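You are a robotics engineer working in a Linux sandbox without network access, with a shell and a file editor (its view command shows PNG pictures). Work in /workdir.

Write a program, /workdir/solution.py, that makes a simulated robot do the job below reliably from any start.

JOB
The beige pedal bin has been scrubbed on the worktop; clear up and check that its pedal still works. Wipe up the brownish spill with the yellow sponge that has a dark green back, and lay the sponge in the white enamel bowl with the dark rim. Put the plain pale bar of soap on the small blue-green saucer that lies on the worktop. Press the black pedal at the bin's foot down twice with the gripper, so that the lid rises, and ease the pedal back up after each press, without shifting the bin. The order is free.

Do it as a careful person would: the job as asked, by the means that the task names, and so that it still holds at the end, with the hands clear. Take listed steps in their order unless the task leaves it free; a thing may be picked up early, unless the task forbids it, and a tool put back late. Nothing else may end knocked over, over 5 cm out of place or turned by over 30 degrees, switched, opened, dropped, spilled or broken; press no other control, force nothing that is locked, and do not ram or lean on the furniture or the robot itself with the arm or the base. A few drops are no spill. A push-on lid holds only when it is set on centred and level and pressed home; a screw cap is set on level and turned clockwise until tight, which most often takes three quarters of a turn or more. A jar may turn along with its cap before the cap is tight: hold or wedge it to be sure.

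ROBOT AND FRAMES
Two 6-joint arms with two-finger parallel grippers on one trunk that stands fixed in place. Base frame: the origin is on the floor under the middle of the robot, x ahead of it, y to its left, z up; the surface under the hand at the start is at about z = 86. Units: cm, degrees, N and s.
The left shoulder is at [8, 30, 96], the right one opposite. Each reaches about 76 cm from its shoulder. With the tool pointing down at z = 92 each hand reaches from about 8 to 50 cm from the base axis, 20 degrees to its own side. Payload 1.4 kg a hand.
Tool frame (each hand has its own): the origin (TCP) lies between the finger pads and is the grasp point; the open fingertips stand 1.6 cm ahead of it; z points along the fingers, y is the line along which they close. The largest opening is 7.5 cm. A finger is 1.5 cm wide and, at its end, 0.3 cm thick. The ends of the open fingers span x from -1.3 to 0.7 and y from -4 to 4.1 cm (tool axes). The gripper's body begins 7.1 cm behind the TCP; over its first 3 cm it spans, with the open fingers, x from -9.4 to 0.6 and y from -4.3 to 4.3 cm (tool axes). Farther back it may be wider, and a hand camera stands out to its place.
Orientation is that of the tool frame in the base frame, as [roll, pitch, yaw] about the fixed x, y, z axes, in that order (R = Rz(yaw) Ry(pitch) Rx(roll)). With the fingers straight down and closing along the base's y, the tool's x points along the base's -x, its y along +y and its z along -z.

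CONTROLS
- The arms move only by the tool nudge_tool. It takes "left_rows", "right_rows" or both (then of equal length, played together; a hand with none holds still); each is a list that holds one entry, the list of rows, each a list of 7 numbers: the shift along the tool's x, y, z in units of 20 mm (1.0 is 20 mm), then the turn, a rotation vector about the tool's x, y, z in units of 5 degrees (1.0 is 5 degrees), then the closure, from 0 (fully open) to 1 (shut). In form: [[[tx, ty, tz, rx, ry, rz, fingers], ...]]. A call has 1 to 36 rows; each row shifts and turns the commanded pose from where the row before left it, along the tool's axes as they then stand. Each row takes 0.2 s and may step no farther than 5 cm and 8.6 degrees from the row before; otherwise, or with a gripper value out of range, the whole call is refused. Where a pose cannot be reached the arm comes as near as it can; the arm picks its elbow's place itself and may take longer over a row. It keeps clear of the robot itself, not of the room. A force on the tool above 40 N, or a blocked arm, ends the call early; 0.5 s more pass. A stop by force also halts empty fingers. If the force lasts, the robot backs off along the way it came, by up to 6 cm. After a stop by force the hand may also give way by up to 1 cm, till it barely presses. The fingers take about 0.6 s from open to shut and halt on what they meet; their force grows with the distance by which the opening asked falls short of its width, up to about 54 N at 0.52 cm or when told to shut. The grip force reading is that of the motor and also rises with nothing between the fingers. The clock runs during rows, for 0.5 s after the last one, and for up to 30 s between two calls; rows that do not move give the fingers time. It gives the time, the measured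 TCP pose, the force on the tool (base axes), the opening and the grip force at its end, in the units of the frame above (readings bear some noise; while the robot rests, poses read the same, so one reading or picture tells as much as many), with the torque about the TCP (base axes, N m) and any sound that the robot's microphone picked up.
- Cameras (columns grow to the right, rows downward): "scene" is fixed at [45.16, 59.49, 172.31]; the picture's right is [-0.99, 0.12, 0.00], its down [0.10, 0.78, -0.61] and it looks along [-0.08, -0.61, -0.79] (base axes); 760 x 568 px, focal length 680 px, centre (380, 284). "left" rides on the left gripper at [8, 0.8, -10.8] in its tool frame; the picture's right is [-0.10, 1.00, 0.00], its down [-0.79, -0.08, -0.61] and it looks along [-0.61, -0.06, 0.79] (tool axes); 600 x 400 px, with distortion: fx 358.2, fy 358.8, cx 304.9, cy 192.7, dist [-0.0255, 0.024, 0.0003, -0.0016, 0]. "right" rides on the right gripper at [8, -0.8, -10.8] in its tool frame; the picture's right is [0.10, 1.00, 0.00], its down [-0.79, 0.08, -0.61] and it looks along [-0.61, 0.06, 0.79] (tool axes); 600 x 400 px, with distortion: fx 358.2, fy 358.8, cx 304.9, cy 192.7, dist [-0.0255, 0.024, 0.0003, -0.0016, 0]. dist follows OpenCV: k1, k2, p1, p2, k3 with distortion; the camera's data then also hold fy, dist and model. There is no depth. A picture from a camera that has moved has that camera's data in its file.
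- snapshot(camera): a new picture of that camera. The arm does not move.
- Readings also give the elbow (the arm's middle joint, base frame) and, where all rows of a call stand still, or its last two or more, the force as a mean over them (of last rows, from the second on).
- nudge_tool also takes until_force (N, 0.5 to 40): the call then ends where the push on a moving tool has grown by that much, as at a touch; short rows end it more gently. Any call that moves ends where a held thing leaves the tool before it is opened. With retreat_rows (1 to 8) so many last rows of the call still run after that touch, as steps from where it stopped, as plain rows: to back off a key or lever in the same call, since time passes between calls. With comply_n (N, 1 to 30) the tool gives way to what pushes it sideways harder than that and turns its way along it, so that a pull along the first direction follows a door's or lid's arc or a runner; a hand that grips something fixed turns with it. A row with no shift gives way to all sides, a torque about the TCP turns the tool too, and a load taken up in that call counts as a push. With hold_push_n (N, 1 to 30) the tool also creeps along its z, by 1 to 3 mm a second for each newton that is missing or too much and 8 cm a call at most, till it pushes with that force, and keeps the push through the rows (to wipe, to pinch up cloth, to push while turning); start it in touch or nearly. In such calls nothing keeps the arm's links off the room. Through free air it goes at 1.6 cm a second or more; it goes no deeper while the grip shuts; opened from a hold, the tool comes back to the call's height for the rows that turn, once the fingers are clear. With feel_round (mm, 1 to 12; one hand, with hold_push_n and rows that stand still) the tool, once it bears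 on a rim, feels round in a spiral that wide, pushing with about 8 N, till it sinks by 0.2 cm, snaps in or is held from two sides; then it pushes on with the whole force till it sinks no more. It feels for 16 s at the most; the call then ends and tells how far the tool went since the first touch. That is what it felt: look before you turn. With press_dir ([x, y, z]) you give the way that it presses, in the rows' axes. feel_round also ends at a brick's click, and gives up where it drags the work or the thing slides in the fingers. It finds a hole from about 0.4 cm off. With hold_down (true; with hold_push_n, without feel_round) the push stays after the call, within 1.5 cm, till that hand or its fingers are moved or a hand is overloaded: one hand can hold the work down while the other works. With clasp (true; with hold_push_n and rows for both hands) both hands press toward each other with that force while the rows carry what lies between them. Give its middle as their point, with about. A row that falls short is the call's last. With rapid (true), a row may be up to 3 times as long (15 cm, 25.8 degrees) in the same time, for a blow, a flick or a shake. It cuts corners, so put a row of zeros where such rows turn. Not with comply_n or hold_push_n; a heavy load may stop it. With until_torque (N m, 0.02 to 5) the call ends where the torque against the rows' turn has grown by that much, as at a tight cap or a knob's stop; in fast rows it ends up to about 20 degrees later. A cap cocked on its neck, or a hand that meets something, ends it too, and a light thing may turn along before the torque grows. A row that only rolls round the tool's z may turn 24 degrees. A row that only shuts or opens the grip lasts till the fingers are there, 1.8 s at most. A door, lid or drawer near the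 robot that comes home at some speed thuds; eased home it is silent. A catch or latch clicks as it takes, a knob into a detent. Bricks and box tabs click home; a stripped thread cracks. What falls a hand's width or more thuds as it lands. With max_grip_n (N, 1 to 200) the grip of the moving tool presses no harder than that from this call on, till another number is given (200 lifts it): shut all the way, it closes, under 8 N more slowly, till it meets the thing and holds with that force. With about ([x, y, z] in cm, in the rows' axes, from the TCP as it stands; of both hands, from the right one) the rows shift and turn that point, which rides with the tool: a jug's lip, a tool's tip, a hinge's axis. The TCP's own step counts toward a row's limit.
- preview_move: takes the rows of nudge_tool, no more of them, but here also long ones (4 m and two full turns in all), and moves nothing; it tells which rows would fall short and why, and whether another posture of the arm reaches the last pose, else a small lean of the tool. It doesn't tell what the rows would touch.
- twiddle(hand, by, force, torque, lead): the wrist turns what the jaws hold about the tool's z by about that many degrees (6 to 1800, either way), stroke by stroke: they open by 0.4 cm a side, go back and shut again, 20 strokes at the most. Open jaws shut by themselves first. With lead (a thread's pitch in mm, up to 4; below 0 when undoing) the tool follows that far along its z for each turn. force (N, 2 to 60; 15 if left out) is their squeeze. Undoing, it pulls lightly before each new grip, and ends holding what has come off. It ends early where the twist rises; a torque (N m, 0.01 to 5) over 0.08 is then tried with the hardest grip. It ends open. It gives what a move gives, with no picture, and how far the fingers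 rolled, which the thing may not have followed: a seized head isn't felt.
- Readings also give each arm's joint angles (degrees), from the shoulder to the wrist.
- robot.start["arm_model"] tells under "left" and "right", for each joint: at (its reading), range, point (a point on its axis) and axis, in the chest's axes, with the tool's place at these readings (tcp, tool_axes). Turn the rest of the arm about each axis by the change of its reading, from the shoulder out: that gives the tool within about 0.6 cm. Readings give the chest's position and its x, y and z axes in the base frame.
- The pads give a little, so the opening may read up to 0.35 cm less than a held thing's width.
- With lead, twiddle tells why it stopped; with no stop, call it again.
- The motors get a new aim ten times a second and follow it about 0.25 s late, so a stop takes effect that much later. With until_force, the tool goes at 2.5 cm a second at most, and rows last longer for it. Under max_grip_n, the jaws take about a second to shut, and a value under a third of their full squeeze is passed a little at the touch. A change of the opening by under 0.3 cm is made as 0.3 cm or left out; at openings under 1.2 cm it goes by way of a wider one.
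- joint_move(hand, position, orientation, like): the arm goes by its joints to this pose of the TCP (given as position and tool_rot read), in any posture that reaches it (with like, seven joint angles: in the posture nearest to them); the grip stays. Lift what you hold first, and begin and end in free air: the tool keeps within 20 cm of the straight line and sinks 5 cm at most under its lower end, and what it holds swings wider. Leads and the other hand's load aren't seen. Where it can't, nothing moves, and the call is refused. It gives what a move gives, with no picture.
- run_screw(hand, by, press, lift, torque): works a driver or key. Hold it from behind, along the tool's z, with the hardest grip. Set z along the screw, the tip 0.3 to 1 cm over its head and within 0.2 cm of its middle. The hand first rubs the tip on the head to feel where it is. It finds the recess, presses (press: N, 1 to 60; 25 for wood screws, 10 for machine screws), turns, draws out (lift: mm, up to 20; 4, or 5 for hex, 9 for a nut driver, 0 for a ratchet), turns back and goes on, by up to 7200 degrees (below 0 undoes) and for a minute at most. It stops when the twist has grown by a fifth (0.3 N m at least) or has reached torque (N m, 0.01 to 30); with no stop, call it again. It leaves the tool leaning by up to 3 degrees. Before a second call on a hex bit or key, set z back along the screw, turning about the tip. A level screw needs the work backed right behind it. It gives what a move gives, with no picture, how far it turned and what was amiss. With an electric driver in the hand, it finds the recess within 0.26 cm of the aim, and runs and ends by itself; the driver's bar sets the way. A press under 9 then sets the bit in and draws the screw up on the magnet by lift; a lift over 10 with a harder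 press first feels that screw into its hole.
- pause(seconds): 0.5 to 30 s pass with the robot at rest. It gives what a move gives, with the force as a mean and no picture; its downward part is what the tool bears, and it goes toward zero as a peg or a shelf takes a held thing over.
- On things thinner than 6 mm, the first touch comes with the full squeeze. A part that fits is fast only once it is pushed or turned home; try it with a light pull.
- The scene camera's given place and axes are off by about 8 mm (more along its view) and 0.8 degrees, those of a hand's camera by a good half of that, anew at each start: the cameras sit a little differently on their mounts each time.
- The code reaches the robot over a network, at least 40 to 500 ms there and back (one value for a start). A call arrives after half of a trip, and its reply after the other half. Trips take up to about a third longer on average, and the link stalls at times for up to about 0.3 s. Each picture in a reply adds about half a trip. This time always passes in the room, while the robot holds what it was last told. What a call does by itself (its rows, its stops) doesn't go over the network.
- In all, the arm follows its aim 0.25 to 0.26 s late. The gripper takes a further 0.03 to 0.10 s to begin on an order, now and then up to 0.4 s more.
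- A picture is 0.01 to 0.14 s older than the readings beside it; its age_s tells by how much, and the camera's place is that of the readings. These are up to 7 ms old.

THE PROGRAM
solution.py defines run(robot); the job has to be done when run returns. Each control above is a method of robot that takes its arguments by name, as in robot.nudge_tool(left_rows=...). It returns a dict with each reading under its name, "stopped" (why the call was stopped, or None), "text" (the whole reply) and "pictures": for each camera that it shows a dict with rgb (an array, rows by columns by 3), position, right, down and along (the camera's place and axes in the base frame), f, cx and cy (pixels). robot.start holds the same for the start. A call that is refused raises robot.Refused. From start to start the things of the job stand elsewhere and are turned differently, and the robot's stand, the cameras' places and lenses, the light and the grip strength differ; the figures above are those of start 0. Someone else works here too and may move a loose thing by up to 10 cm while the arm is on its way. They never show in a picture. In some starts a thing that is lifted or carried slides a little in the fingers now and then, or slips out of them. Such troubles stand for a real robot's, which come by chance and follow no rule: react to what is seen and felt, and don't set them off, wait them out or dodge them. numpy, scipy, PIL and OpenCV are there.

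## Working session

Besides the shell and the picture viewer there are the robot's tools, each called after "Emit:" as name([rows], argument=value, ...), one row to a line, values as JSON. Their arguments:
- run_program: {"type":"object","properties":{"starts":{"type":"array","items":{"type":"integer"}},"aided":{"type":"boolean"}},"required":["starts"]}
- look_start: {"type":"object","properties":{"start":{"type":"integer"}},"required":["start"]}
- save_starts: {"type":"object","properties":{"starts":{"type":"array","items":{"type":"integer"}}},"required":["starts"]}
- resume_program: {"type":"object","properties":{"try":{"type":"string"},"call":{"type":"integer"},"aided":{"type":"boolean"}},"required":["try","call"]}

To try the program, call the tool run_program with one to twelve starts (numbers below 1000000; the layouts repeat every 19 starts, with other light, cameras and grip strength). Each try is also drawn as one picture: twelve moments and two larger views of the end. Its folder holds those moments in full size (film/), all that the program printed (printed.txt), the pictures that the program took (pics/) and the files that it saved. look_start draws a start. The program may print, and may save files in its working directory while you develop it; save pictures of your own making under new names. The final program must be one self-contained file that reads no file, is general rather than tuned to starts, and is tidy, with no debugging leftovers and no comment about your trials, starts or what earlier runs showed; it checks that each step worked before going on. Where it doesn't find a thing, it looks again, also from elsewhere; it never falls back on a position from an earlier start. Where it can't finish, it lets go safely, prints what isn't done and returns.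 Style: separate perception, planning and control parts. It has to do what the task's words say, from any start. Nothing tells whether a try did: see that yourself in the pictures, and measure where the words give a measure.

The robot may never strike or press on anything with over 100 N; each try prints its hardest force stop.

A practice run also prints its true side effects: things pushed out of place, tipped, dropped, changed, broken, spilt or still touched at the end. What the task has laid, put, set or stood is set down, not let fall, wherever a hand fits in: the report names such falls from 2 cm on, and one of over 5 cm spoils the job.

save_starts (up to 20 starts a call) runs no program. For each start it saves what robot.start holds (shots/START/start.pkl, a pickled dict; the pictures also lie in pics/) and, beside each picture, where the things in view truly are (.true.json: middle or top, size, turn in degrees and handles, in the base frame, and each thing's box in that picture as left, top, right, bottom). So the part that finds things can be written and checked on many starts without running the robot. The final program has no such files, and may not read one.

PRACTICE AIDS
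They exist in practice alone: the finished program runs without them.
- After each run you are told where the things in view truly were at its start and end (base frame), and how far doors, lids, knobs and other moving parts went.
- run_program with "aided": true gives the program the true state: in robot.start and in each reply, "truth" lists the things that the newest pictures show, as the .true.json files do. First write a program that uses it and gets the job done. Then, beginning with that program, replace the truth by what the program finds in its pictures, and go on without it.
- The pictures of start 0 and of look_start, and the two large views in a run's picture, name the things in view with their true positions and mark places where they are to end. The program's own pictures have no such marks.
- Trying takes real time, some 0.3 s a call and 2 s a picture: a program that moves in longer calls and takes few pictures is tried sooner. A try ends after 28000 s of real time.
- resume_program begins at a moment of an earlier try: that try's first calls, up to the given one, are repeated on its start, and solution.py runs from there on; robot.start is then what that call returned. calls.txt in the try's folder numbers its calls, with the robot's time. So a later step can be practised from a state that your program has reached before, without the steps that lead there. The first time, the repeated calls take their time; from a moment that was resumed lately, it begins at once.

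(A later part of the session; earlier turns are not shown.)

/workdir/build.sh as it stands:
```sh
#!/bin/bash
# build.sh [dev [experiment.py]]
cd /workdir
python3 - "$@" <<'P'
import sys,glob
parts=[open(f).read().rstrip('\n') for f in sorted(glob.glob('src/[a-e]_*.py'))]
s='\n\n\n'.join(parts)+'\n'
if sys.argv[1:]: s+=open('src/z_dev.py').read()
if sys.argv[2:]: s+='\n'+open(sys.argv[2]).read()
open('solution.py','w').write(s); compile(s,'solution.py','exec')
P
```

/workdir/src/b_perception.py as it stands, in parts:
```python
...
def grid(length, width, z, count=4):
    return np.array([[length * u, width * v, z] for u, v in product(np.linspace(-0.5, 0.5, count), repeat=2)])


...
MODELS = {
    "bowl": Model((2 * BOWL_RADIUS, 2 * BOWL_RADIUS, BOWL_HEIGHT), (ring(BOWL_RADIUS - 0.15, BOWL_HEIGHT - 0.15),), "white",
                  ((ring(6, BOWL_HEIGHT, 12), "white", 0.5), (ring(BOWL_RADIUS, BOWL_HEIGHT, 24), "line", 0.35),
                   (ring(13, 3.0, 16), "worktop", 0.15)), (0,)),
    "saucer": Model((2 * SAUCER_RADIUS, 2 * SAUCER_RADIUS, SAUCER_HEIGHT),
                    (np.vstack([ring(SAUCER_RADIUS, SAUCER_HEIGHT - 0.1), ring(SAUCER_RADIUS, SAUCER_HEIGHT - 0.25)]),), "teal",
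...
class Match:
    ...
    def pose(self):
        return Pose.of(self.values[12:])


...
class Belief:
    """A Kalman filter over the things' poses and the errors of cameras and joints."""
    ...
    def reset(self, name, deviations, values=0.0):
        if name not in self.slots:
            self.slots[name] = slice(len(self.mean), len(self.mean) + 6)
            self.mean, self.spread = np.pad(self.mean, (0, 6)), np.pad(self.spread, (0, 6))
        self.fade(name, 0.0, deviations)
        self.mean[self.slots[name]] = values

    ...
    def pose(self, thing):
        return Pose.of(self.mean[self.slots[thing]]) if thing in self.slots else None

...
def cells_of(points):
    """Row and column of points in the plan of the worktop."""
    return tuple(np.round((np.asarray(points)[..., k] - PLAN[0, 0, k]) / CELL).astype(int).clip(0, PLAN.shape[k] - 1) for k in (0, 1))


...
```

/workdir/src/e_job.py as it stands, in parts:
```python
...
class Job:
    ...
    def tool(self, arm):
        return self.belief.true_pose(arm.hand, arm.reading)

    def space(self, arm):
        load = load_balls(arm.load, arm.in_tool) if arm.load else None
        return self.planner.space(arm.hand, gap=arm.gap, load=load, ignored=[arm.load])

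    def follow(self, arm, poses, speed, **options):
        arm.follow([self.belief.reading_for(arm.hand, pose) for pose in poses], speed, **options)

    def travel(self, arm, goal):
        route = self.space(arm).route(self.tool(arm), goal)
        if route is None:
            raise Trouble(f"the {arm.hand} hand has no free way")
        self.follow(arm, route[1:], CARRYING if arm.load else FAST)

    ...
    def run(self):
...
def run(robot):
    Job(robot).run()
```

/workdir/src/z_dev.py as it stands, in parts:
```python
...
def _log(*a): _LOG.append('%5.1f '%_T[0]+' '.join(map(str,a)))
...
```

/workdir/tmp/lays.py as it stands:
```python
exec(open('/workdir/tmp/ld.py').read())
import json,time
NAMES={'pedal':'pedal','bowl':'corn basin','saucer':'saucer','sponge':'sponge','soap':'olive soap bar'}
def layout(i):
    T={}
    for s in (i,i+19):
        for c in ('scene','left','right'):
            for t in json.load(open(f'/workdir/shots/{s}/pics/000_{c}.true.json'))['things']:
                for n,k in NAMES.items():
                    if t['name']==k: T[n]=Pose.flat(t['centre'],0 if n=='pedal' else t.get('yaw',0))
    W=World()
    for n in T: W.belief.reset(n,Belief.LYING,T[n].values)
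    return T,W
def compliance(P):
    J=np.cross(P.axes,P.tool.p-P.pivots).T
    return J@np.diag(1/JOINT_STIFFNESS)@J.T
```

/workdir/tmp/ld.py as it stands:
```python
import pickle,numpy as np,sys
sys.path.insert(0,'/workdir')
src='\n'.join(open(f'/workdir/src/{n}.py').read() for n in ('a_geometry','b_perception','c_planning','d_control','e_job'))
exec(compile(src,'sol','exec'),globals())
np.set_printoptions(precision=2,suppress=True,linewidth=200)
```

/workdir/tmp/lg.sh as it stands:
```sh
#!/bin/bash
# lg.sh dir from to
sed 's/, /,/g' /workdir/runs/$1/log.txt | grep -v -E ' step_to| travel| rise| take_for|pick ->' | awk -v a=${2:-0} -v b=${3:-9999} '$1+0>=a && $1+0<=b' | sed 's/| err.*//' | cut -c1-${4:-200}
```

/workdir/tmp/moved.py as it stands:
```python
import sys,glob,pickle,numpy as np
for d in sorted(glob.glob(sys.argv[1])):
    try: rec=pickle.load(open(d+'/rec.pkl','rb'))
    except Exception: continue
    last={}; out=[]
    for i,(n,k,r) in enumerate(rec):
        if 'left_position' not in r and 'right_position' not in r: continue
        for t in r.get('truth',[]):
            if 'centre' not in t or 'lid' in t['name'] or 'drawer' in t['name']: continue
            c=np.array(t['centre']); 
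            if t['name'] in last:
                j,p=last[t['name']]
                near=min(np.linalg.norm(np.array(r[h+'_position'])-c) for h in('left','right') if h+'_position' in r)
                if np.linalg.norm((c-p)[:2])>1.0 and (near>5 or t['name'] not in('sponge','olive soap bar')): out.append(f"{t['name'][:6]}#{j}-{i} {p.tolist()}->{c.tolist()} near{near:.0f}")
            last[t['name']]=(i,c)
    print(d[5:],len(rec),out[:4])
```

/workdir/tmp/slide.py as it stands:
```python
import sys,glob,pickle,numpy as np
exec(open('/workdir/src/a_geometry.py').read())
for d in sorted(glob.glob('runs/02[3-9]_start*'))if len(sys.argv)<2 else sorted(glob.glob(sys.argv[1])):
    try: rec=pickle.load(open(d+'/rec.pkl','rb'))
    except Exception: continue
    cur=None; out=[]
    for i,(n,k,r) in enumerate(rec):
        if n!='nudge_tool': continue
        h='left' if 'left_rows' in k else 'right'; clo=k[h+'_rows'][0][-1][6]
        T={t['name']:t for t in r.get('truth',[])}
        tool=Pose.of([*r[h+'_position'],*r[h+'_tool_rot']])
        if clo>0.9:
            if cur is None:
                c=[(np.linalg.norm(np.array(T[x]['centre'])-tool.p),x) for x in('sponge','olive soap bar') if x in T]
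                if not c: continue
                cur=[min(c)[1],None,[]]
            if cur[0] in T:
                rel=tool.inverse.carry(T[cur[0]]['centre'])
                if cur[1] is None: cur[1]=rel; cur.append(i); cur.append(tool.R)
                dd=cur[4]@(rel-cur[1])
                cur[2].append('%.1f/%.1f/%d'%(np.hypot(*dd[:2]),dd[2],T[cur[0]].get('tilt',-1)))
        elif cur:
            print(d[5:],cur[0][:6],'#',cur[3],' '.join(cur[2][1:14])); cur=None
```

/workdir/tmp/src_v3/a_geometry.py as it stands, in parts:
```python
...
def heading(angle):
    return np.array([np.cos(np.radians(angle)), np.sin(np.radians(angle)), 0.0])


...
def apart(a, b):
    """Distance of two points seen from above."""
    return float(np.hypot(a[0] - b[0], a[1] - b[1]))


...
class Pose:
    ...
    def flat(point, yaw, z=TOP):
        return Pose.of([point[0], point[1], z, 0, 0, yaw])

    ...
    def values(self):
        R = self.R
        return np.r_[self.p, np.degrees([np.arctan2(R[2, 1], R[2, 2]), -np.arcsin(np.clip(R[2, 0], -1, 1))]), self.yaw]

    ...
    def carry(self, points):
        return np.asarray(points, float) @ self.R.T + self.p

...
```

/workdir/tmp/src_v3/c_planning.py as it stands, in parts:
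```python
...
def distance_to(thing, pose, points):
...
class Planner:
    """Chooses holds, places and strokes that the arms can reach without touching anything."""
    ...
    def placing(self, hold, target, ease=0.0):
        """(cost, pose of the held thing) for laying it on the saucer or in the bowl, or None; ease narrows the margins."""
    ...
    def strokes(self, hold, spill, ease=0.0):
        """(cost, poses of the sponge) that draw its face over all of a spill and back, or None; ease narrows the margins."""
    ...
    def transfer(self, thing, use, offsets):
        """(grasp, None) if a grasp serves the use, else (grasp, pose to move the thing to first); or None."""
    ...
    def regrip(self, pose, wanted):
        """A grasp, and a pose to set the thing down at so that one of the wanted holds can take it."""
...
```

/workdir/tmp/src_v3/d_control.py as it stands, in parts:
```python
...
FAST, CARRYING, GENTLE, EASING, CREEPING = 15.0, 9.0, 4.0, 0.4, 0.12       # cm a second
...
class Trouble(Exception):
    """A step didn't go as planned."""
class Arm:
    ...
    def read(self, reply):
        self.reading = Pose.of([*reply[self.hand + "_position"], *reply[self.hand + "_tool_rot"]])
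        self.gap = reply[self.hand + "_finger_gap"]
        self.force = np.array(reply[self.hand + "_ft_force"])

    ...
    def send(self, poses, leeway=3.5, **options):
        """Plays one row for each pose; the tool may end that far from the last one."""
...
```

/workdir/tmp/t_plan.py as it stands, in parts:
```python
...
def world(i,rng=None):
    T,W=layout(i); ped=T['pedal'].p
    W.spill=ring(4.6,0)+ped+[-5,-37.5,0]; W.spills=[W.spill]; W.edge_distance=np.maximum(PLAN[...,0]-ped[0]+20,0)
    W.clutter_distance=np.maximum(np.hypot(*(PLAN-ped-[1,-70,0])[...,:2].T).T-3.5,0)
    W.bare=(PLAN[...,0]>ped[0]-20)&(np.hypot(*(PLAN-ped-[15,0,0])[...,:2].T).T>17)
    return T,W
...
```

```bash
cd /workdir && cat > tmp/t_mc.py <<'EOF'
__name__='x'; exec(open('/workdir/tmp/t_plan.py').read())
# the soap (or another thing) is moved by up to 10 cm and turned
thing=sys.argv[1]; part=int(sys.argv[2]); N=int(sys.argv[3]); rng=np.random.default_rng(part)
use={'soap':lambda P,W:(lambda h:P.placing(h,'saucer')),'sponge':lambda P,W:(lambda h:P.strokes(h,W.spill))}[thing]
for i in range(part,19,2):
    o=[]
    for k in range(N):
        T,W=world(i); B=W.belief; p=B.pose(thing)
        while True:
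            q=Pose.flat(p.p+rng.uniform(5,10)*heading(rng.uniform(0,360)),p.yaw+rng.uniform(-40,40))
            pts=q.carry(grid(*MODELS[thing].size[:2],1.0))
            if all(distance_to(t,B.pose('pedal' if t=='bin' else t),pts).min()>1 for t in [*MODELS,'bin'] if t!=thing) and q.p[0]>T['pedal'].p[0]-16 and W.clutter_distance[cells_of(pts)].min()>1: break
        B.reset(thing,Belief.LYING,q.values); P=Planner(W); t0=time.process_time()
        r=P.transfer(thing,use(P,W),(0,1.2,2.2,2.8) if thing=='soap' else (0,1.0))
        o.append(('NONE%s'%np.round(q.values[[0,1,5]]).tolist() if not r else 'd' if r[1] is None else 'R%d'%r[0].lean)+('(%.0fs)'%(time.process_time()-t0) if time.process_time()-t0>5 else ''))
    print(i,*o,flush=True)
EOF
export OMP_NUM_THREADS=1; (python3 tmp/t_mc.py soap 0 16 > tmp/o0 & python3 tmp/t_mc.py soap 1 16 > tmp/o1; wait); sort -n tmp/o0 tmp/o1
```

```text
0 d d d d d d d d d d d d d d d d
1 d d d d R5 d d d d R5 d d d d d d
2 d d d d d d d d d d d d d d d R16
3 d d d d d d d d d d d d d d d d
4 d R0 d d R0 R0 d d d d R0 d d d d d
5 d d d d d d d d d d d d d d d d
6 R5 d R0 d R0 d d d d d d R0 R0 d R0 d
7 d d d d d d d d d d d d d d d d
8 d d d d R0 d d d d d d d d d R0 d
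9 d d d d d d d d d d d d d d d d
10 d d d d d d d R0 d d d d d d d d
11 R0 d d d d d d d d d R0 d d d R0 d
12 d d R0 d R0 d d d d d d d d d d d
13 d d d d d d d d d d d d d d d d
14 d d d d d d d d d d d d d d d d
15 d d d d d d d d d d d d d d d d
16 d d d d d d d d d d d d d d d d
17 d d d d d d d d d d d d d d d d
18 d d d d d d d d d d d d d d d d
```

```bash
cd /workdir && grep -l -E 'left the tool|slipped' runs/*/log.txt; grep -h -E 'left the tool|slipped' runs/*/log.txt | cut -c1-260; python3 tmp/slide.py 'runs/02[3-9]_*' | awk '{m=0; for(i=5;i<=NF;i++){split($i,a,"/"); if(a[2]<-0.9||a[2]>0.9||a[1]>1.7)m=1}; if(m)print}' | cut -c1-200
```

```text
runs/029_start13/log.txt
 58.0   #32 l n13 [52.11, 7.72, 93.3] lag [11.4, 4.68, 0.92] [-0.8, 2.2, 41.8] f [0.3, 0.4, -0.2] gap 2.65 0.0 ['stopped in row 8 (left hand): the held thing left the tool; the commanded pose is now the measured one']
 58.0 TROUBLE the left arm was stopped: stopped in row 8 (left hand): the held thing left the tool; the commanded pose is now the measured one
029_start10 sponge # 217 0.2/-0.2/-1 1.0/-1.4/-1 1.1/-1.3/-1 1.1/-1.4/-1 1.1/-1.3/-1 1.1/-1.3/-1
029_start13 olive  # 29 0.1/-0.1/3 5.0/-4.4/0
029_start22 olive  # 28 0.1/-2.3/0 0.4/-2.3/1 0.4/-2.4/1 0.4/-2.4/1
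```

```bash
cd /workdir && cat tmp/lays.py; cat > tmp/x_fault.py <<'EOF'
# dev only: fault injection, chosen by layout
_BOWLS={(68.3,-24.9):0,(71.3,-12.1):1,(79.0,-17.4):2,(79.0,-24.7):3,(65.9,-11.1):4,(69.4,-19.2):5,(64.9,-11.2):6,(74.0,-18.3):7,(71.0,-35.8):8,(68.6,-17.7):9,(68.5,-18.3):10,(73.2,-34.1):11,(65.3,-21.9):12,(72.7,-16.1):13,(70.2,-7.4):14,(74.9,-26.8):16,(69.3,-27.2):17,(72.0,-22.8):18}
_MODES=MODES_HERE
def experiment(job):
    c=[t for t in job.robot.start['truth'] if t['name']=='corn basin'][0]['centre']
    mode=_MODES.get(_BOWLS[min(_BOWLS,key=lambda b:apart(b,c))],()); print('MODE',mode)
    count=[0]; travel=Job.travel
    def faulty(s,arm,goal):
        if arm.load:
            count[0]+=1
            for m in mode:
                if m[0]=='drop' and m[1]==count[0]:
                    route=s.space(arm).route(s.tool(arm),goal); k=max(2,int(len(route)*m[2]))
                    s.follow(arm,route[1:k],CARRYING); _log('INJECT drop')
                    s.robot.nudge_tool(**{arm.hand+'_rows':[[[0]*6+[0.0]]*2]})
                    s.robot.nudge_tool(**{arm.hand+'_rows':[[[0]*6+[1.0]]*6]})
                    arm.send([arm.aim]*2)
                    raise Trouble('injection failed')
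        return travel(s,arm,goal)
    Job.travel=faulty
    transfer=Planner.transfer; done=set()
    def forced(s,thing,use,offsets):
        r=transfer(s,thing,use,offsets)
        if ('regrip',thing) in mode and thing not in done and r and r[1] is None:
            done.add(thing); pose=s.belief.pose(thing); spots=s.world.free_spots
            s.world.free_spots=lambda t,n:[p for p in spots(t,n) if apart(p,n)>7]
            r=s.regrip(pose,[r[0].hold]) or r; del s.world.free_spots; _log('INJECT regrip',r[1] is not None)
        return r
    Planner.transfer=forced
    job.run()
EOF
sed "s/MODES_HERE/{0:[('drop',1,0.5)],1:[('drop',1,1.0)],2:[('drop',1,0.8)],3:[('drop',2,0.6)],4:[('drop',3,0.5)],5:[('drop',3,0.7)],6:[('regrip','soap')],7:[('drop',3,1.0)],8:[('regrip','sponge')],9:[('drop',1,0.7)],10:[('drop',3,0.85)],11:[('drop',1,0.85)]}/" tmp/x_fault.py > tmp/x_exp.py; ./build.sh dev tmp/x_exp.py
```

```text
exec(open('/workdir/tmp/ld.py').read())
import json,time
NAMES={'pedal':'pedal','bowl':'corn basin','saucer':'saucer','sponge':'sponge','soap':'olive soap bar'}
def layout(i):
    T={}
    for s in (i,i+19):
        for c in ('scene','left','right'):
            for t in json.load(open(f'/workdir/shots/{s}/pics/000_{c}.true.json'))['things']:
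                for n,k in NAMES.items():
                    if t['name']==k: T[n]=Pose.flat(t['centre'],0 if n=='pedal' else t.get('yaw',0))
    W=World()
    for n in T: W.belief.reset(n,Belief.LYING,T[n].values)
    return T,W
def compliance(P):
    J=np.cross(P.axes,P.tool.p-P.pivots).T
    return J@np.diag(1/JOINT_STIFFNESS)@J.T
```

Emit:
run_program(starts=[57,58,59,60,61,62,63,64,65,66,67,68], aided=true)

```text
start 57: the program ran to its end; ended at 295 s after 174 calls; force stops 0; side effects: none; picture: runs/032_start57/film.png
truly, at the start (base frame, cm): sponge middle [39.4, -17.9, 87.6]; corn basin middle [68.3, -24.9, 88.8], turned -4.0 degrees; olive soap bar middle [34.8, 9.3, 87.7], turned 176.0 degrees; saucer middle [57.6, 2.6, 86.6], turned 4.0 degrees; pedal middle [50.0, 30.0, 89.9], turned to -0.0 degrees (shut 0.0, open 6.0); utensil drawer middle [50.4, 38.7, 70.8], slid to 0.0 (shut 0.0, open 35.1); towel drawer middle [50.5, -9.4, 70.9], slid to 0.0 (shut 0.0, open 35.1); odds drawer middle [50.5, -55.0, 70.8], slid to 0.0 (shut 0.0, open 35.1); pedal bin middle [65.0, 30.0, 103.2], turned -90.0 degrees
truly, at the end (base frame, cm): sponge middle [68.2, -24.7, 88.6]; corn basin middle [68.3, -24.9, 88.8], turned -4.0 degrees; olive soap bar middle [57.6, 3.0, 88.8], turned 153.0 degrees; saucer middle [57.6, 2.6, 86.6], turned 4.0 degrees; pedal middle [50.0, 30.0, 89.9], turned to -0.0 degrees (shut 0.0, open 6.0); garlic middle [50.0, -40.0, 88.1], turned -90.0 degrees
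truly, parts that move: pedal turns from 0 (shut) to 6 (open) degrees: -0 at the start, -0 to 6.5 on the way, -0 at the end; utensil drawer slides from 0 (shut) to 351 (open) mm: 0 at the start, 0 to 0 on the way, 0 at the end; towel drawer slides from 0 (shut) to 351 (open) mm: 0 at the start, 0 to 0 on the way, 0 at the end; odds drawer slides from 0 (shut) to 351 (open) mm: 0 at the start, 0 to 0 on the way, 0 at the end; pedal bin lid turns from 0 (shut) to 94 (open) degrees: -0 at the start, -0 to 33.1 on the way, -0 at the end
MODE [('drop', 1, 0.5)]
cpu 15 heard ['click', 'thud', 'click', 'thud'] [' 64.0 TROUBLE the soap slipped out of the fingers']

start 58: the program ran to its end; ended at 276 s after 150 calls; force stops 0; side effects: olive soap bar was let fall 4 cm into its place; picture: runs/032_start58/film.png
truly, at the start (base frame, cm): sponge middle [45.8, -20.3, 87.6]; corn basin middle [71.3, -12.1, 88.8], turned -145.0 degrees; olive soap bar middle [47.5, 15.6, 87.7], turned -50.0 degrees; saucer middle [64.9, 11.6, 86.6], turned 152.0 degrees; pedal middle [50.0, 35.0, 89.9], turned to -0.0 degrees (shut 0.0, open 6.0); garlic middle [50.0, -35.0, 88.1], turned -90.0 degrees; odds drawer middle [50.5, -50.0, 70.8], slid to 0.0 (shut 0.0, open 35.1); utensil drawer middle [50.4, 43.7, 70.8], slid to 0.0 (shut 0.0, open 35.1); towel drawer middle [50.5, -4.4, 70.9], slid to 0.0 (shut 0.0, open 35.1); pedal bin middle [65.0, 35.0, 103.2], turned -90.0 degrees
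truly, at the end (base frame, cm): sponge middle [71.1, -11.7, 88.6]; corn basin middle [71.2, -12.0, 88.8], turned -143.0 degrees; olive soap bar middle [61.7, 12.7, 88.8], turned -18.0 degrees; saucer middle [64.9, 11.6, 86.6], turned 152.0 degrees; pedal middle [50.0, 35.0, 89.9], turned to -0.0 degrees (shut 0.0, open 6.0); garlic middle [50.0, -35.0, 88.1], turned -90.0 degrees
truly, parts that move: pedal turns from 0 (shut) to 6 (open) degrees: -0 at the start, -0 to 6.5 on the way, -0 at the end; odds drawer slides from 0 (shut) to 351 (open) mm: 0 at the start, 0 to 0 on the way, 0 at the end; utensil drawer slides from 0 (shut) to 351 (open) mm: 0 at the start, 0 to 0 on the way, 0 at the end; towel drawer slides from 0 (shut) to 351 (open) mm: 0 at the start, 0 to 0 on the way, 0 at the end; pedal bin lid turns from 0 (shut) to 94 (open) degrees: -0 at the start, -0 to 22.6 on the way, 22.6 at the end
MODE [('drop', 1, 1.0)]
cpu 12 heard ['click', 'thud', 'click', 'thud'] [' 70.1 TROUBLE the soap slipped out of the fingers']

start 59: the program ran to its end; ended at 344 s after 173 calls; force stops 0; side effects: none; picture: runs/032_start59/film.png
truly, at the start (base frame, cm): sponge middle [46.5, -23.3, 87.6]; corn basin middle [79.0, -17.4, 88.8], turned 89.0 degrees; olive soap bar middle [50.4, 8.1, 87.7], turned -119.0 degrees; saucer middle [65.4, 3.5, 86.6], turned 79.0 degrees; pedal middle [55.0, 30.0, 89.9], turned to -0.0 degrees (shut 0.0, open 6.0); garlic middle [55.0, -40.0, 88.1], turned -90.0 degrees; towel drawer middle [55.5, -9.4, 70.9], slid to 0.0 (shut 0.0, open 35.1); odds drawer middle [55.5, -55.0, 70.8], slid to 0.0 (shut 0.0, open 35.1); utensil drawer middle [55.4, 38.7, 70.8], slid to 0.0 (shut 0.0, open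 35.1)
truly, at the end (base frame, cm): sponge middle [77.4, -17.4, 88.9]; corn basin middle [78.6, -17.4, 88.8], turned 87.0 degrees; olive soap bar middle [64.7, 3.6, 88.8], turned -148.0 degrees; saucer middle [65.5, 3.5, 86.6], turned 80.0 degrees; pedal middle [55.0, 30.0, 89.9], turned to -0.0 degrees (shut 0.0, open 6.0); garlic middle [55.0, -40.0, 88.1], turned -90.0 degrees
truly, parts that move: pedal turns from 0 (shut) to 6 (open) degrees: -0 at the start, -0 to 6.5 on the way, -0 at the end; towel drawer slides from 0 (shut) to 351 (open) mm: 0 at the start, 0 to 0 on the way, 0 at the end; odds drawer slides from 0 (shut) to 351 (open) mm: 0 at the start, 0 to 0 on the way, 0 at the end; utensil drawer slides from 0 (shut) to 351 (open) mm: 0 at the start, 0 to 0 on the way, 0 at the end; pedal bin lid turns from 0 (shut) to 94 (open) degrees: -0 at the start, -0 to 27.5 on the way, -0 at the end
MODE [('drop', 1, 0.8)]
cpu 15 heard ['click', 'thud', 'click', 'thud'] [' 74.1 TROUBLE the soap slipped out of the fingers']

start 60: the program ran to its end; ended at 384 s after 213 calls; force stops 0; side effects: none; picture: runs/032_start60/film.png
truly, at the start (base frame, cm): sponge middle [38.7, -20.5, 87.6]; corn basin middle [79.0, -24.7, 88.8], turned 128.0 degrees; olive soap bar middle [47.9, -5.1, 87.7], turned -118.0 degrees; saucer middle [61.3, -4.3, 86.6], turned 86.0 degrees; pedal middle [55.0, 20.0, 89.9], turned to -0.0 degrees (shut 0.0, open 6.0); garlic middle [55.0, -50.0, 88.1], turned -90.0 degrees; towel drawer middle [55.5, -19.4, 70.9], slid to 0.0 (shut 0.0, open 35.1); utensil drawer middle [55.4, 28.7, 70.8], slid to 0.0 (shut 0.0, open 35.1); odds drawer middle [55.5, -65.0, 70.8], slid to 0.0 (shut 0.0,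 open 35.1)
truly, at the end (base frame, cm): sponge middle [76.9, -24.6, 88.7]; corn basin middle [77.6, -24.6, 88.8], turned 131.0 degrees; olive soap bar middle [61.0, -3.9, 88.8], turned -154.0 degrees; saucer middle [61.3, -4.3, 86.6], turned 86.0 degrees; pedal middle [55.0, 20.0, 89.9], turned to -0.0 degrees (shut 0.0, open 6.0); garlic middle [55.0, -50.0, 88.1], turned -90.0 degrees
truly, parts that move: pedal turns from 0 (shut) to 6 (open) degrees: -0 at the start, -0 to 6.5 on the way, -0 at the end; towel drawer slides from 0 (shut) to 351 (open) mm: 0 at the start, 0 to 0 on the way, 0 at the end; utensil drawer slides from 0 (shut) to 351 (open) mm: 0 at the start, 0 to 0 on the way, 0 at the end; odds drawer slides from 0 (shut) to 351 (open) mm: 0 at the start, 0 to 0 on the way, 0 at the end; pedal bin lid turns from 0 (shut) to 94 (open) degrees: -0 at the start, -0 to 25.7 on the way, 25.7 at the end
MODE [('drop', 2, 0.6)]
cpu 16 heard ['click', 'thud', 'click', 'thud'] ['107.4 TROUBLE the sponge slipped out of the fingers', "152.8 TROUBLE the right arm didn't get where it was sent", "154.2 TROUBLE the right arm didn't get where it was sent", "158.1 TROUBLE the right arm didn't get where it was sent", "159.5 TROUBLE the right arm didn't get where it was sent", "167.8 TROUBLE the fingers didn't get down beside the sponge"]

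start 61: the program ran to its end; ended at 365 s after 183 calls; force stops 0; side effects: none; picture: runs/032_start61/film.png
truly, at the start (base frame, cm): sponge middle [42.6, -28.9, 87.6]; corn basin middle [65.9, -11.1, 88.8], turned 83.0 degrees; olive soap bar middle [45.6, 6.2, 87.7], turned -156.0 degrees; saucer middle [67.0, 7.0, 86.6], turned -89.0 degrees; pedal middle [55.0, 30.0, 89.9], turned to -0.0 degrees (shut 0.0, open 6.0); utensil drawer middle [55.4, 38.7, 70.8], slid to 0.0 (shut 0.0, open 35.1); garlic middle [55.0, -40.0, 88.1], turned -90.0 degrees; odds drawer middle [55.5, -55.0, 70.8], slid to 0.0 (shut 0.0, open 35.1); pedal bin middle [70.0, 30.0, 103.2], turned -90.0 degrees
truly, at the end (base frame, cm): sponge middle [65.8, -10.8, 88.6]; corn basin middle [65.9, -11.1, 88.8], turned 83.0 degrees; olive soap bar middle [66.9, 7.0, 88.8], turned 160.0 degrees; saucer middle [67.0, 7.0, 86.6], turned -89.0 degrees; pedal middle [55.0, 30.0, 89.9], turned to -0.0 degrees (shut 0.0, open 6.0); garlic middle [55.0, -40.0, 88.1], turned -90.0 degrees
truly, parts that move: pedal turns from 0 (shut) to 6 (open) degrees: -0 at the start, -0 to 6.5 on the way, -0 at the end; utensil drawer slides from 0 (shut) to 351 (open) mm: 0 at the start, 0 to 0 on the way, 0 at the end; odds drawer slides from 0 (shut) to 351 (open) mm: 0 at the start, 0 to 0 on the way, 0 at the end; pedal bin lid turns from 0 (shut) to 94 (open) degrees: -0 at the start, -0 to 30.9 on the way, 23.8 at the end; towel drawer slides from 0 (shut) to 351 (open) mm: 0 at the start, 0 to 0 on the way, 0 at the end
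MODE [('drop', 3, 0.5)]
cpu 15 heard ['thud', 'click', 'thud', 'click', 'thud'] ['177.9 TROUBLE the sponge slipped out of the fingers']

start 62: the program ran to its end; ended at 374 s after 183 calls; force stops 0; side effects: none; picture: runs/032_start62/film.png
truly, at the start (base frame, cm): sponge middle [45.8, -31.8, 87.6]; corn basin middle [69.4, -19.2, 88.8], turned 72.0 degrees; olive soap bar middle [48.7, 3.6, 87.7], turned -1.0 degrees; saucer middle [61.6, 1.3, 86.6], turned -175.0 degrees; pedal middle [55.0, 25.0, 89.9], turned to -0.0 degrees (shut 0.0, open 6.0); garlic middle [55.0, -45.0, 88.1], turned -90.0 degrees; towel drawer middle [55.5, -14.4, 70.9], slid to 0.0 (shut 0.0, open 35.1); utensil drawer middle [55.4, 33.7, 70.8], slid to 0.0 (shut 0.0, open 35.1); odds drawer middle [55.5, -60.0, 70.8], slid to 0.0 (shut 0.0, open 35.1)
truly, at the end (base frame, cm): sponge middle [69.2, -18.8, 88.5]; corn basin middle [69.4, -19.1, 88.8], turned 73.0 degrees; olive soap bar middle [61.5, 1.2, 88.8], turned -28.0 degrees; saucer middle [61.6, 1.3, 86.6], turned -175.0 degrees; pedal middle [55.0, 25.0, 89.9], turned to -0.0 degrees (shut 0.0, open 6.0); garlic middle [55.0, -45.0, 88.1], turned -90.0 degrees
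truly, parts that move: pedal turns from 0 (shut) to 6 (open) degrees: -0 at the start, -0 to 6.5 on the way, -0 at the end; towel drawer slides from 0 (shut) to 351 (open) mm: 0 at the start, 0 to 0 on the way, 0 at the end; utensil drawer slides from 0 (shut) to 351 (open) mm: 0 at the start, 0 to 0 on the way, 0 at the end; odds drawer slides from 0 (shut) to 351 (open) mm: 0 at the start, 0 to 0 on the way, 0 at the end; pedal bin lid turns from 0 (shut) to 94 (open) degrees: -0 at the start, -0 to 32.6 on the way, 32.6 at the end
MODE [('drop', 3, 0.7)]
cpu 14 heard ['click', 'thud', 'click', 'thud'] ['181.0 TROUBLE the sponge slipped out of the fingers']

start 63: the program ran to its end; ended at 320 s after 177 calls; force stops 0; side effects: none; picture: runs/032_start63/film.png
truly, at the start (base frame, cm): sponge middle [39.3, -3.2, 87.6]; corn basin middle [64.9, -11.2, 88.8], turned -9.0 degrees; olive soap bar middle [46.0, 19.2, 87.7], turned 97.0 degrees; saucer middle [73.7, 18.5, 86.6], turned -150.0 degrees; pedal middle [50.0, 45.0, 89.9], turned to -0.0 degrees (shut 0.0, open 6.0); garlic middle [50.0, -25.0, 88.1], turned -90.0 degrees; pedal bin middle [65.0, 45.0, 103.2], turned -90.0 degrees; filter jug middle [73.0, -58.9, 98.3], turned -90.0 degrees; pedal bin lid middle [64.9, 45.0, 122.3], turned to -0.0 degrees (shut 0.0, open 94.0)
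truly, at the end (base frame, cm): sponge middle [64.6, -12.1, 88.7]; corn basin middle [64.9, -11.2, 88.8], turned -9.0 degrees; olive soap bar middle [73.8, 18.7, 88.8], turned 170.0 degrees; saucer middle [73.7, 18.5, 86.6], turned -150.0 degrees; pedal middle [50.0, 45.0, 89.9], turned to -0.0 degrees (shut 0.0, open 6.0)
truly, parts that move: pedal turns from 0 (shut) to 6 (open) degrees: -0 at the start, -0 to 6.5 on the way, -0 at the end; pedal bin lid turns from 0 (shut) to 94 (open) degrees: -0 at the start, -0 to 30.3 on the way, -0 at the end; towel drawer slides from 0 (shut) to 351 (open) mm: 0 at the start, 0 to 0 on the way, 0 at the end; utensil drawer slides from 0 (shut) to 351 (open) mm: 0 at the start, 0 to 0 on the way, 0 at the end; odds drawer slides from 0 (shut) to 351 (open) mm: 0 at the start, 0 to 0 on the way, 0 at the end
MODE [('regrip', 'soap')]
cpu 13 heard ['click', 'thud', 'click', 'thud'] []

start 64: the program ran to its end; ended at 310 s after 153 calls; force stops 0; side effects: sponge was dropped, not set down; sponge was let fall 7 cm into its place; picture: runs/032_start64/film.png
truly, at the start (base frame, cm): sponge middle [40.3, -25.1, 87.6]; corn basin middle [74.0, -18.3, 88.8], turned -83.0 degrees; olive soap bar middle [39.3, 0.3, 87.7], turned -49.0 degrees; saucer middle [65.9, 3.1, 86.6], turned -107.0 degrees; pedal middle [55.0, 30.0, 89.9], turned to -0.0 degrees (shut 0.0, open 6.0); utensil drawer middle [55.4, 38.7, 70.8], slid to 0.0 (shut 0.0, open 35.1); garlic middle [55.0, -40.0, 88.1], turned -90.0 degrees; pedal bin middle [70.0, 30.0, 103.2], turned -90.0 degrees; towel drawer middle [55.5, -9.4, 70.9], slid to 0.0 (shut 0.0, open 35.1); odds drawer middle [55.5, -55.0, 70.8], slid to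 0.0 (shut 0.0, open 35.1)
truly, at the end (base frame, cm): sponge middle [70.6, -18.5, 90.6]; corn basin middle [74.0, -18.3, 88.8], turned -83.0 degrees; olive soap bar middle [65.7, 3.0, 88.8], turned -25.0 degrees; saucer middle [65.9, 3.1, 86.6], turned -107.0 degrees; pedal middle [55.0, 30.0, 89.9], turned to -0.0 degrees (shut 0.0, open 6.0); garlic middle [55.0, -40.0, 88.1], turned -90.0 degrees
truly, parts that move: pedal turns from 0 (shut) to 6 (open) degrees: -0 at the start, -0 to 6.5 on the way, -0 at the end; utensil drawer slides from 0 (shut) to 351 (open) mm: 0 at the start, 0 to 0 on the way, 0 at the end; towel drawer slides from 0 (shut) to 351 (open) mm: 0 at the start, 0 to 0 on the way, 0 at the end; odds drawer slides from 0 (shut) to 351 (open) mm: 0 at the start, 0 to 0 on the way, 0 at the end; pedal bin lid turns from 0 (shut) to 94 (open) degrees: -0 at the start, -0 to 32.2 on the way, 20.2 at the end
MODE [('drop', 3, 1.0)]
cpu 13 heard ['click', 'thud', 'click', 'thud'] ['172.3 TROUBLE the sponge slipped out of the fingers']

start 65: the program ran to its end; ended at 359 s after 214 calls; force stops 0; side effects: none; picture: runs/032_start65/film.png
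truly, at the start (base frame, cm): sponge middle [41.7, -38.8, 87.6]; corn basin middle [71.0, -35.8, 88.8], turned 62.0 degrees; olive soap bar middle [51.5, -6.0, 87.7], turned 64.0 degrees; saucer middle [69.1, -9.0, 86.6], turned 3.0 degrees; pedal middle [50.0, 15.0, 89.9], turned to -0.0 degrees (shut 0.0, open 6.0); utensil drawer middle [50.4, 23.7, 70.8], slid to 0.0 (shut 0.0, open 35.1); garlic middle [50.0, -55.0, 88.1], turned -90.0 degrees; pedal bin middle [65.0, 15.0, 103.2], turned -90.0 degrees; odds drawer middle [50.5, -70.0, 70.8], slid to 0.0 (shut 0.0, open 35.1); pedal bin lid middle [64.9, 15.0, 122.3], turned to -0.0 degrees (shut 0.0, open 94.0)
truly, at the end (base frame, cm): sponge middle [70.9, -35.3, 88.6]; corn basin middle [71.0, -35.8, 88.8], turned 62.0 degrees; olive soap bar middle [66.7, -9.7, 88.8], turned 20.0 degrees; saucer middle [70.0, -8.7, 86.6], turned 3.0 degrees; pedal middle [50.0, 15.0, 89.9], turned to -0.0 degrees (shut 0.0, open 6.0); garlic middle [50.0, -55.0, 88.1], turned -90.0 degrees
truly, parts that move: pedal turns from 0 (shut) to 6 (open) degrees: -0 at the start, -0 to 6.5 on the way, -0 at the end; utensil drawer slides from 0 (shut) to 351 (open) mm: 0 at the start, 0 to 0 on the way, 0 at the end; odds drawer slides from 0 (shut) to 351 (open) mm: 0 at the start, 0 to 0 on the way, 0 at the end; pedal bin lid turns from 0 (shut) to 94 (open) degrees: -0 at the start, -0 to 23.3 on the way, 20.8 at the end; towel drawer slides from 0 (shut) to 351 (open) mm: 0 at the start, 0 to 0 on the way, 0 at the end
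MODE [('regrip', 'sponge')]
cpu 17 heard ['click', 'thud', 'click'] [" 79.0 TROUBLE the soap lies off the saucer's middle"]

start 66: the program ran to its end; ended at 325 s after 176 calls; force stops 0; side effects: none; picture: runs/032_start66/film.png
truly, at the start (base frame, cm): sponge middle [39.9, -21.7, 87.6]; corn basin middle [68.6, -17.7, 88.8], turned -156.0 degrees; olive soap bar middle [41.5, 7.2, 87.7], turned -138.0 degrees; saucer middle [60.3, 9.2, 86.6], turned 3.0 degrees; pedal middle [55.0, 30.0, 89.9], turned to -0.0 degrees (shut 0.0, open 6.0); utensil drawer middle [55.4, 38.7, 70.8], slid to 0.0 (shut 0.0, open 35.1); garlic middle [55.0, -40.0, 88.1], turned -90.0 degrees; pedal bin middle [70.0, 30.0, 103.2], turned -90.0 degrees; towel drawer middle [55.5, -9.4, 70.9], slid to 0.0 (shut 0.0, open 35.1); odds drawer middle [55.5, -55.0, 70.8], slid to 0.0 (shut 0.0, open 35.1)
truly, at the end (base frame, cm): sponge middle [68.4, -17.4, 88.6]; corn basin middle [68.6, -17.7, 88.8], turned -156.0 degrees; olive soap bar middle [60.4, 9.2, 88.8], turned 159.0 degrees; saucer middle [60.3, 9.2, 86.6], turned 3.0 degrees; pedal middle [55.0, 30.0, 89.9], turned to -0.0 degrees (shut 0.0, open 6.0); garlic middle [55.0, -40.0, 88.1], turned -90.0 degrees
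truly, parts that move: pedal turns from 0 (shut) to 6 (open) degrees: -0 at the start, -0 to 6.5 on the way, -0 at the end; utensil drawer slides from 0 (shut) to 351 (open) mm: 0 at the start, 0 to 0 on the way, 0 at the end; towel drawer slides from 0 (shut) to 351 (open) mm: 0 at the start, 0 to 0 on the way, 0 at the end; odds drawer slides from 0 (shut) to 351 (open) mm: 0 at the start, 0 to 0 on the way, 0 at the end; pedal bin lid turns from 0 (shut) to 94 (open) degrees: -0 at the start, -0 to 28.2 on the way, 28.2 at the end
MODE [('drop', 1, 0.7)]
cpu 14 heard ['click', 'thud', 'click'] [' 71.4 TROUBLE the soap slipped out of the fingers']

start 67: the program ran to its end; ended at 330 s after 205 calls; force stops 0; side effects: none; picture: runs/032_start67/film.png
truly, at the start (base frame, cm): sponge middle [43.9, -23.3, 87.6]; corn basin middle [68.5, -18.3, 88.8], turned 127.0 degrees; olive soap bar middle [41.2, 4.1, 87.7], turned -165.0 degrees; saucer middle [70.4, 5.6, 86.6], turned -101.0 degrees; pedal middle [55.0, 30.0, 89.9], turned to -0.0 degrees (shut 0.0, open 6.0); utensil drawer middle [55.4, 38.7, 70.8], slid to 0.0 (shut 0.0, open 35.1); garlic middle [55.0, -40.0, 88.1], turned -90.0 degrees; pedal bin middle [70.0, 30.0, 103.2], turned -90.0 degrees; towel drawer middle [55.5, -9.4, 70.9], slid to 0.0 (shut 0.0, open 35.1); odds drawer middle [55.5, -55.0, 70.8], slid to 0.0 (shut 0.0, open 35.1)
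truly, at the end (base frame, cm): sponge middle [68.3, -18.3, 88.5]; corn basin middle [68.5, -18.3, 88.8], turned 127.0 degrees; olive soap bar middle [69.1, 6.3, 88.8], turned 160.0 degrees; saucer middle [70.4, 5.6, 86.6], turned -101.0 degrees; pedal middle [55.0, 30.0, 89.9], turned to -0.0 degrees (shut 0.0, open 6.0); garlic middle [55.0, -40.0, 88.1], turned -90.0 degrees
truly, parts that move: pedal turns from 0 (shut) to 6 (open) degrees: -0 at the start, -0 to 6.5 on the way, -0 at the end; utensil drawer slides from 0 (shut) to 351 (open) mm: 0 at the start, 0 to 0 on the way, 0 at the end; towel drawer slides from 0 (shut) to 351 (open) mm: 0 at the start, 0 to 0 on the way, 0 at the end; odds drawer slides from 0 (shut) to 351 (open) mm: 0 at the start, 0 to 0 on the way, 0 at the end; pedal bin lid turns from 0 (shut) to 94 (open) degrees: -0 at the start, -0 to 28.7 on the way, -0 at the end
MODE [('drop', 3, 0.85)]
cpu 21 heard ['click', 'click', 'thud'] ['141.6 TROUBLE the sponge slipped out of the fingers']

start 68: the program ran to its end; ended at 341 s after 224 calls; force stops 0; side effects: none; picture: runs/032_start68/film.png
truly, at the start (base frame, cm): sponge middle [42.1, -40.2, 87.6]; corn basin middle [73.2, -34.1, 88.8], turned 42.0 degrees; olive soap bar middle [38.7, -9.0, 87.7], turned -101.0 degrees; saucer middle [74.0, -6.7, 86.6], turned -113.0 degrees; pedal middle [55.0, 20.0, 89.9], turned to -0.0 degrees (shut 0.0, open 6.0); utensil drawer middle [55.4, 28.7, 70.8], slid to 0.0 (shut 0.0, open 35.1); garlic middle [55.0, -50.0, 88.1], turned -90.0 degrees; pedal bin middle [70.0, 20.0, 103.2], turned -90.0 degrees; odds drawer middle [55.5, -65.0, 70.8], slid to 0.0 (shut 0.0, open 35.1)
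truly, at the end (base frame, cm): sponge middle [72.6, -33.8, 88.7]; corn basin middle [73.2, -34.1, 88.8], turned 42.0 degrees; olive soap bar middle [73.0, -6.5, 88.8], turned -163.0 degrees; saucer middle [74.1, -6.7, 86.6], turned -112.0 degrees; pedal middle [55.0, 20.0, 89.9], turned to -0.0 degrees (shut 0.0, open 6.0); garlic middle [55.0, -50.0, 88.1], turned -90.0 degrees
truly, parts that move: pedal turns from 0 (shut) to 6 (open) degrees: -0 at the start, -0 to 6.5 on the way, -0 at the end; utensil drawer slides from 0 (shut) to 351 (open) mm: 0 at the start, 0 to 0 on the way, 0 at the end; odds drawer slides from 0 (shut) to 351 (open) mm: 0 at the start, 0 to 0 on the way, 0 at the end; pedal bin lid turns from 0 (shut) to 94 (open) degrees: -0 at the start, -0 to 35.5 on the way, -0 at the end; towel drawer slides from 0 (shut) to 351 (open) mm: 0 at the start, 0 to 0 on the way, 0 at the end
MODE [('drop', 1, 0.85)]
cpu 16 heard ['click', 'thud', 'click'] [' 60.3 TROUBLE the soap slipped out of the fingers', "133.1 TROUBLE the right arm didn't get where it was sent", "134.2 TROUBLE the right arm didn't get where it was sent", "145.0 TROUBLE the right arm didn't get where it was sent", "146.2 TROUBLE the right arm didn't get where it was sent"]
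```

```bash
cd /workdir; python3 tmp/slide.py 'runs/032_start65' | cut -c1-200; python3 tmp/moved.py 'runs/032_*' | grep -v '\[\]$' | cut -c1-420; tmp/lg.sh runs/032_start65 36 125 210
```

```text
032_start65 olive  # 30 0.1/0.0/2 0.2/-0.1/4 0.2/-0.1/4 0.2/-0.2/4 0.2/-0.2/5 0.2/-0.3/5 0.2/-0.2/4 0.3/-0.2/5 0.2/-0.2/5 0.2/-0.2/6
032_start65 olive  # 57 0.2/-0.1/12 0.1/-0.1/17 0.1/-0.1/17 0.1/-0.1/18 0.2/-0.1/18 0.1/-0.2/18 0.1/-0.2/17 0.1/-0.1/15 0.1/0.2/13 0.1/0.3/13 0.2/0.2/14
032_start65 sponge # 90 0.1/-0.1/-1 0.3/-0.1/-1 0.3/-0.2/-1 0.2/-0.1/-1 0.2/-0.2/-1 0.2/-0.1/-1 0.2/0.0/-1 0.2/0.2/-1
032_start65 sponge # 111 0.0/-0.0/-1 0.1/0.1/-1 0.0/0.1/-1 0.0/0.2/-1 0.0/0.1/-1 0.1/0.2/-1 0.0/0.2/-1 0.1/0.3/-1 0.1/0.4/-1 0.5/0.5/-1 0.5/0.5/-1 0.5/0.6/-1 0.5/0.7/-1
032_start65 sponge # 140 0.1/-0.1/-1 0.3/-0.3/-1 0.3/-0.3/-1 0.4/-0.4/-1 0.4/-0.4/-1 0.4/-0.3/-1 0.4/-0.4/-1 0.4/-0.2/-1
032_start60 214 ['sponge#152-153 [78.2, -24.4, 88.7]->[76.9, -24.6, 88.7] near10', 'corn b#152-153 [79.0, -24.7, 88.8]->[77.6, -24.6, 88.8] near11']
032_start61 184 ['sponge#90-91 [47.5, -14.6, 96.5]->[48.9, -14.7, 87.6] near10']
032_start64 154 ['sponge#87-88 [69.2, -18.7, 97.3]->[70.6, -18.5, 90.6] near8']
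032_start65 215 ['olive #19-21 [51.5, -6.0, 87.7]->[47.9, -10.9, 87.7] near9', 'olive #30-31 [48.1, -11.1, 87.7]->[45.6, -12.1, 91.4] near5', 'olive #31-34 [45.6, -12.1, 91.4]->[60.1, -11.4, 93.4] near5', 'olive #34-37 [60.1, -11.4, 93.4]->[61.2, -11.1, 92.1] near5']
032_start67 206 ['sponge#88-89 [59.0, -17.0, 97.0]->[54.5, -19.2, 90.8] near10', 'sponge#117-119 [55.1, -18.3, 90.8]->[56.1, -17.8, 90.2] near5']sed: can't read /workdir/runs/runs/032_start65/log.txt: No such file or directory
```

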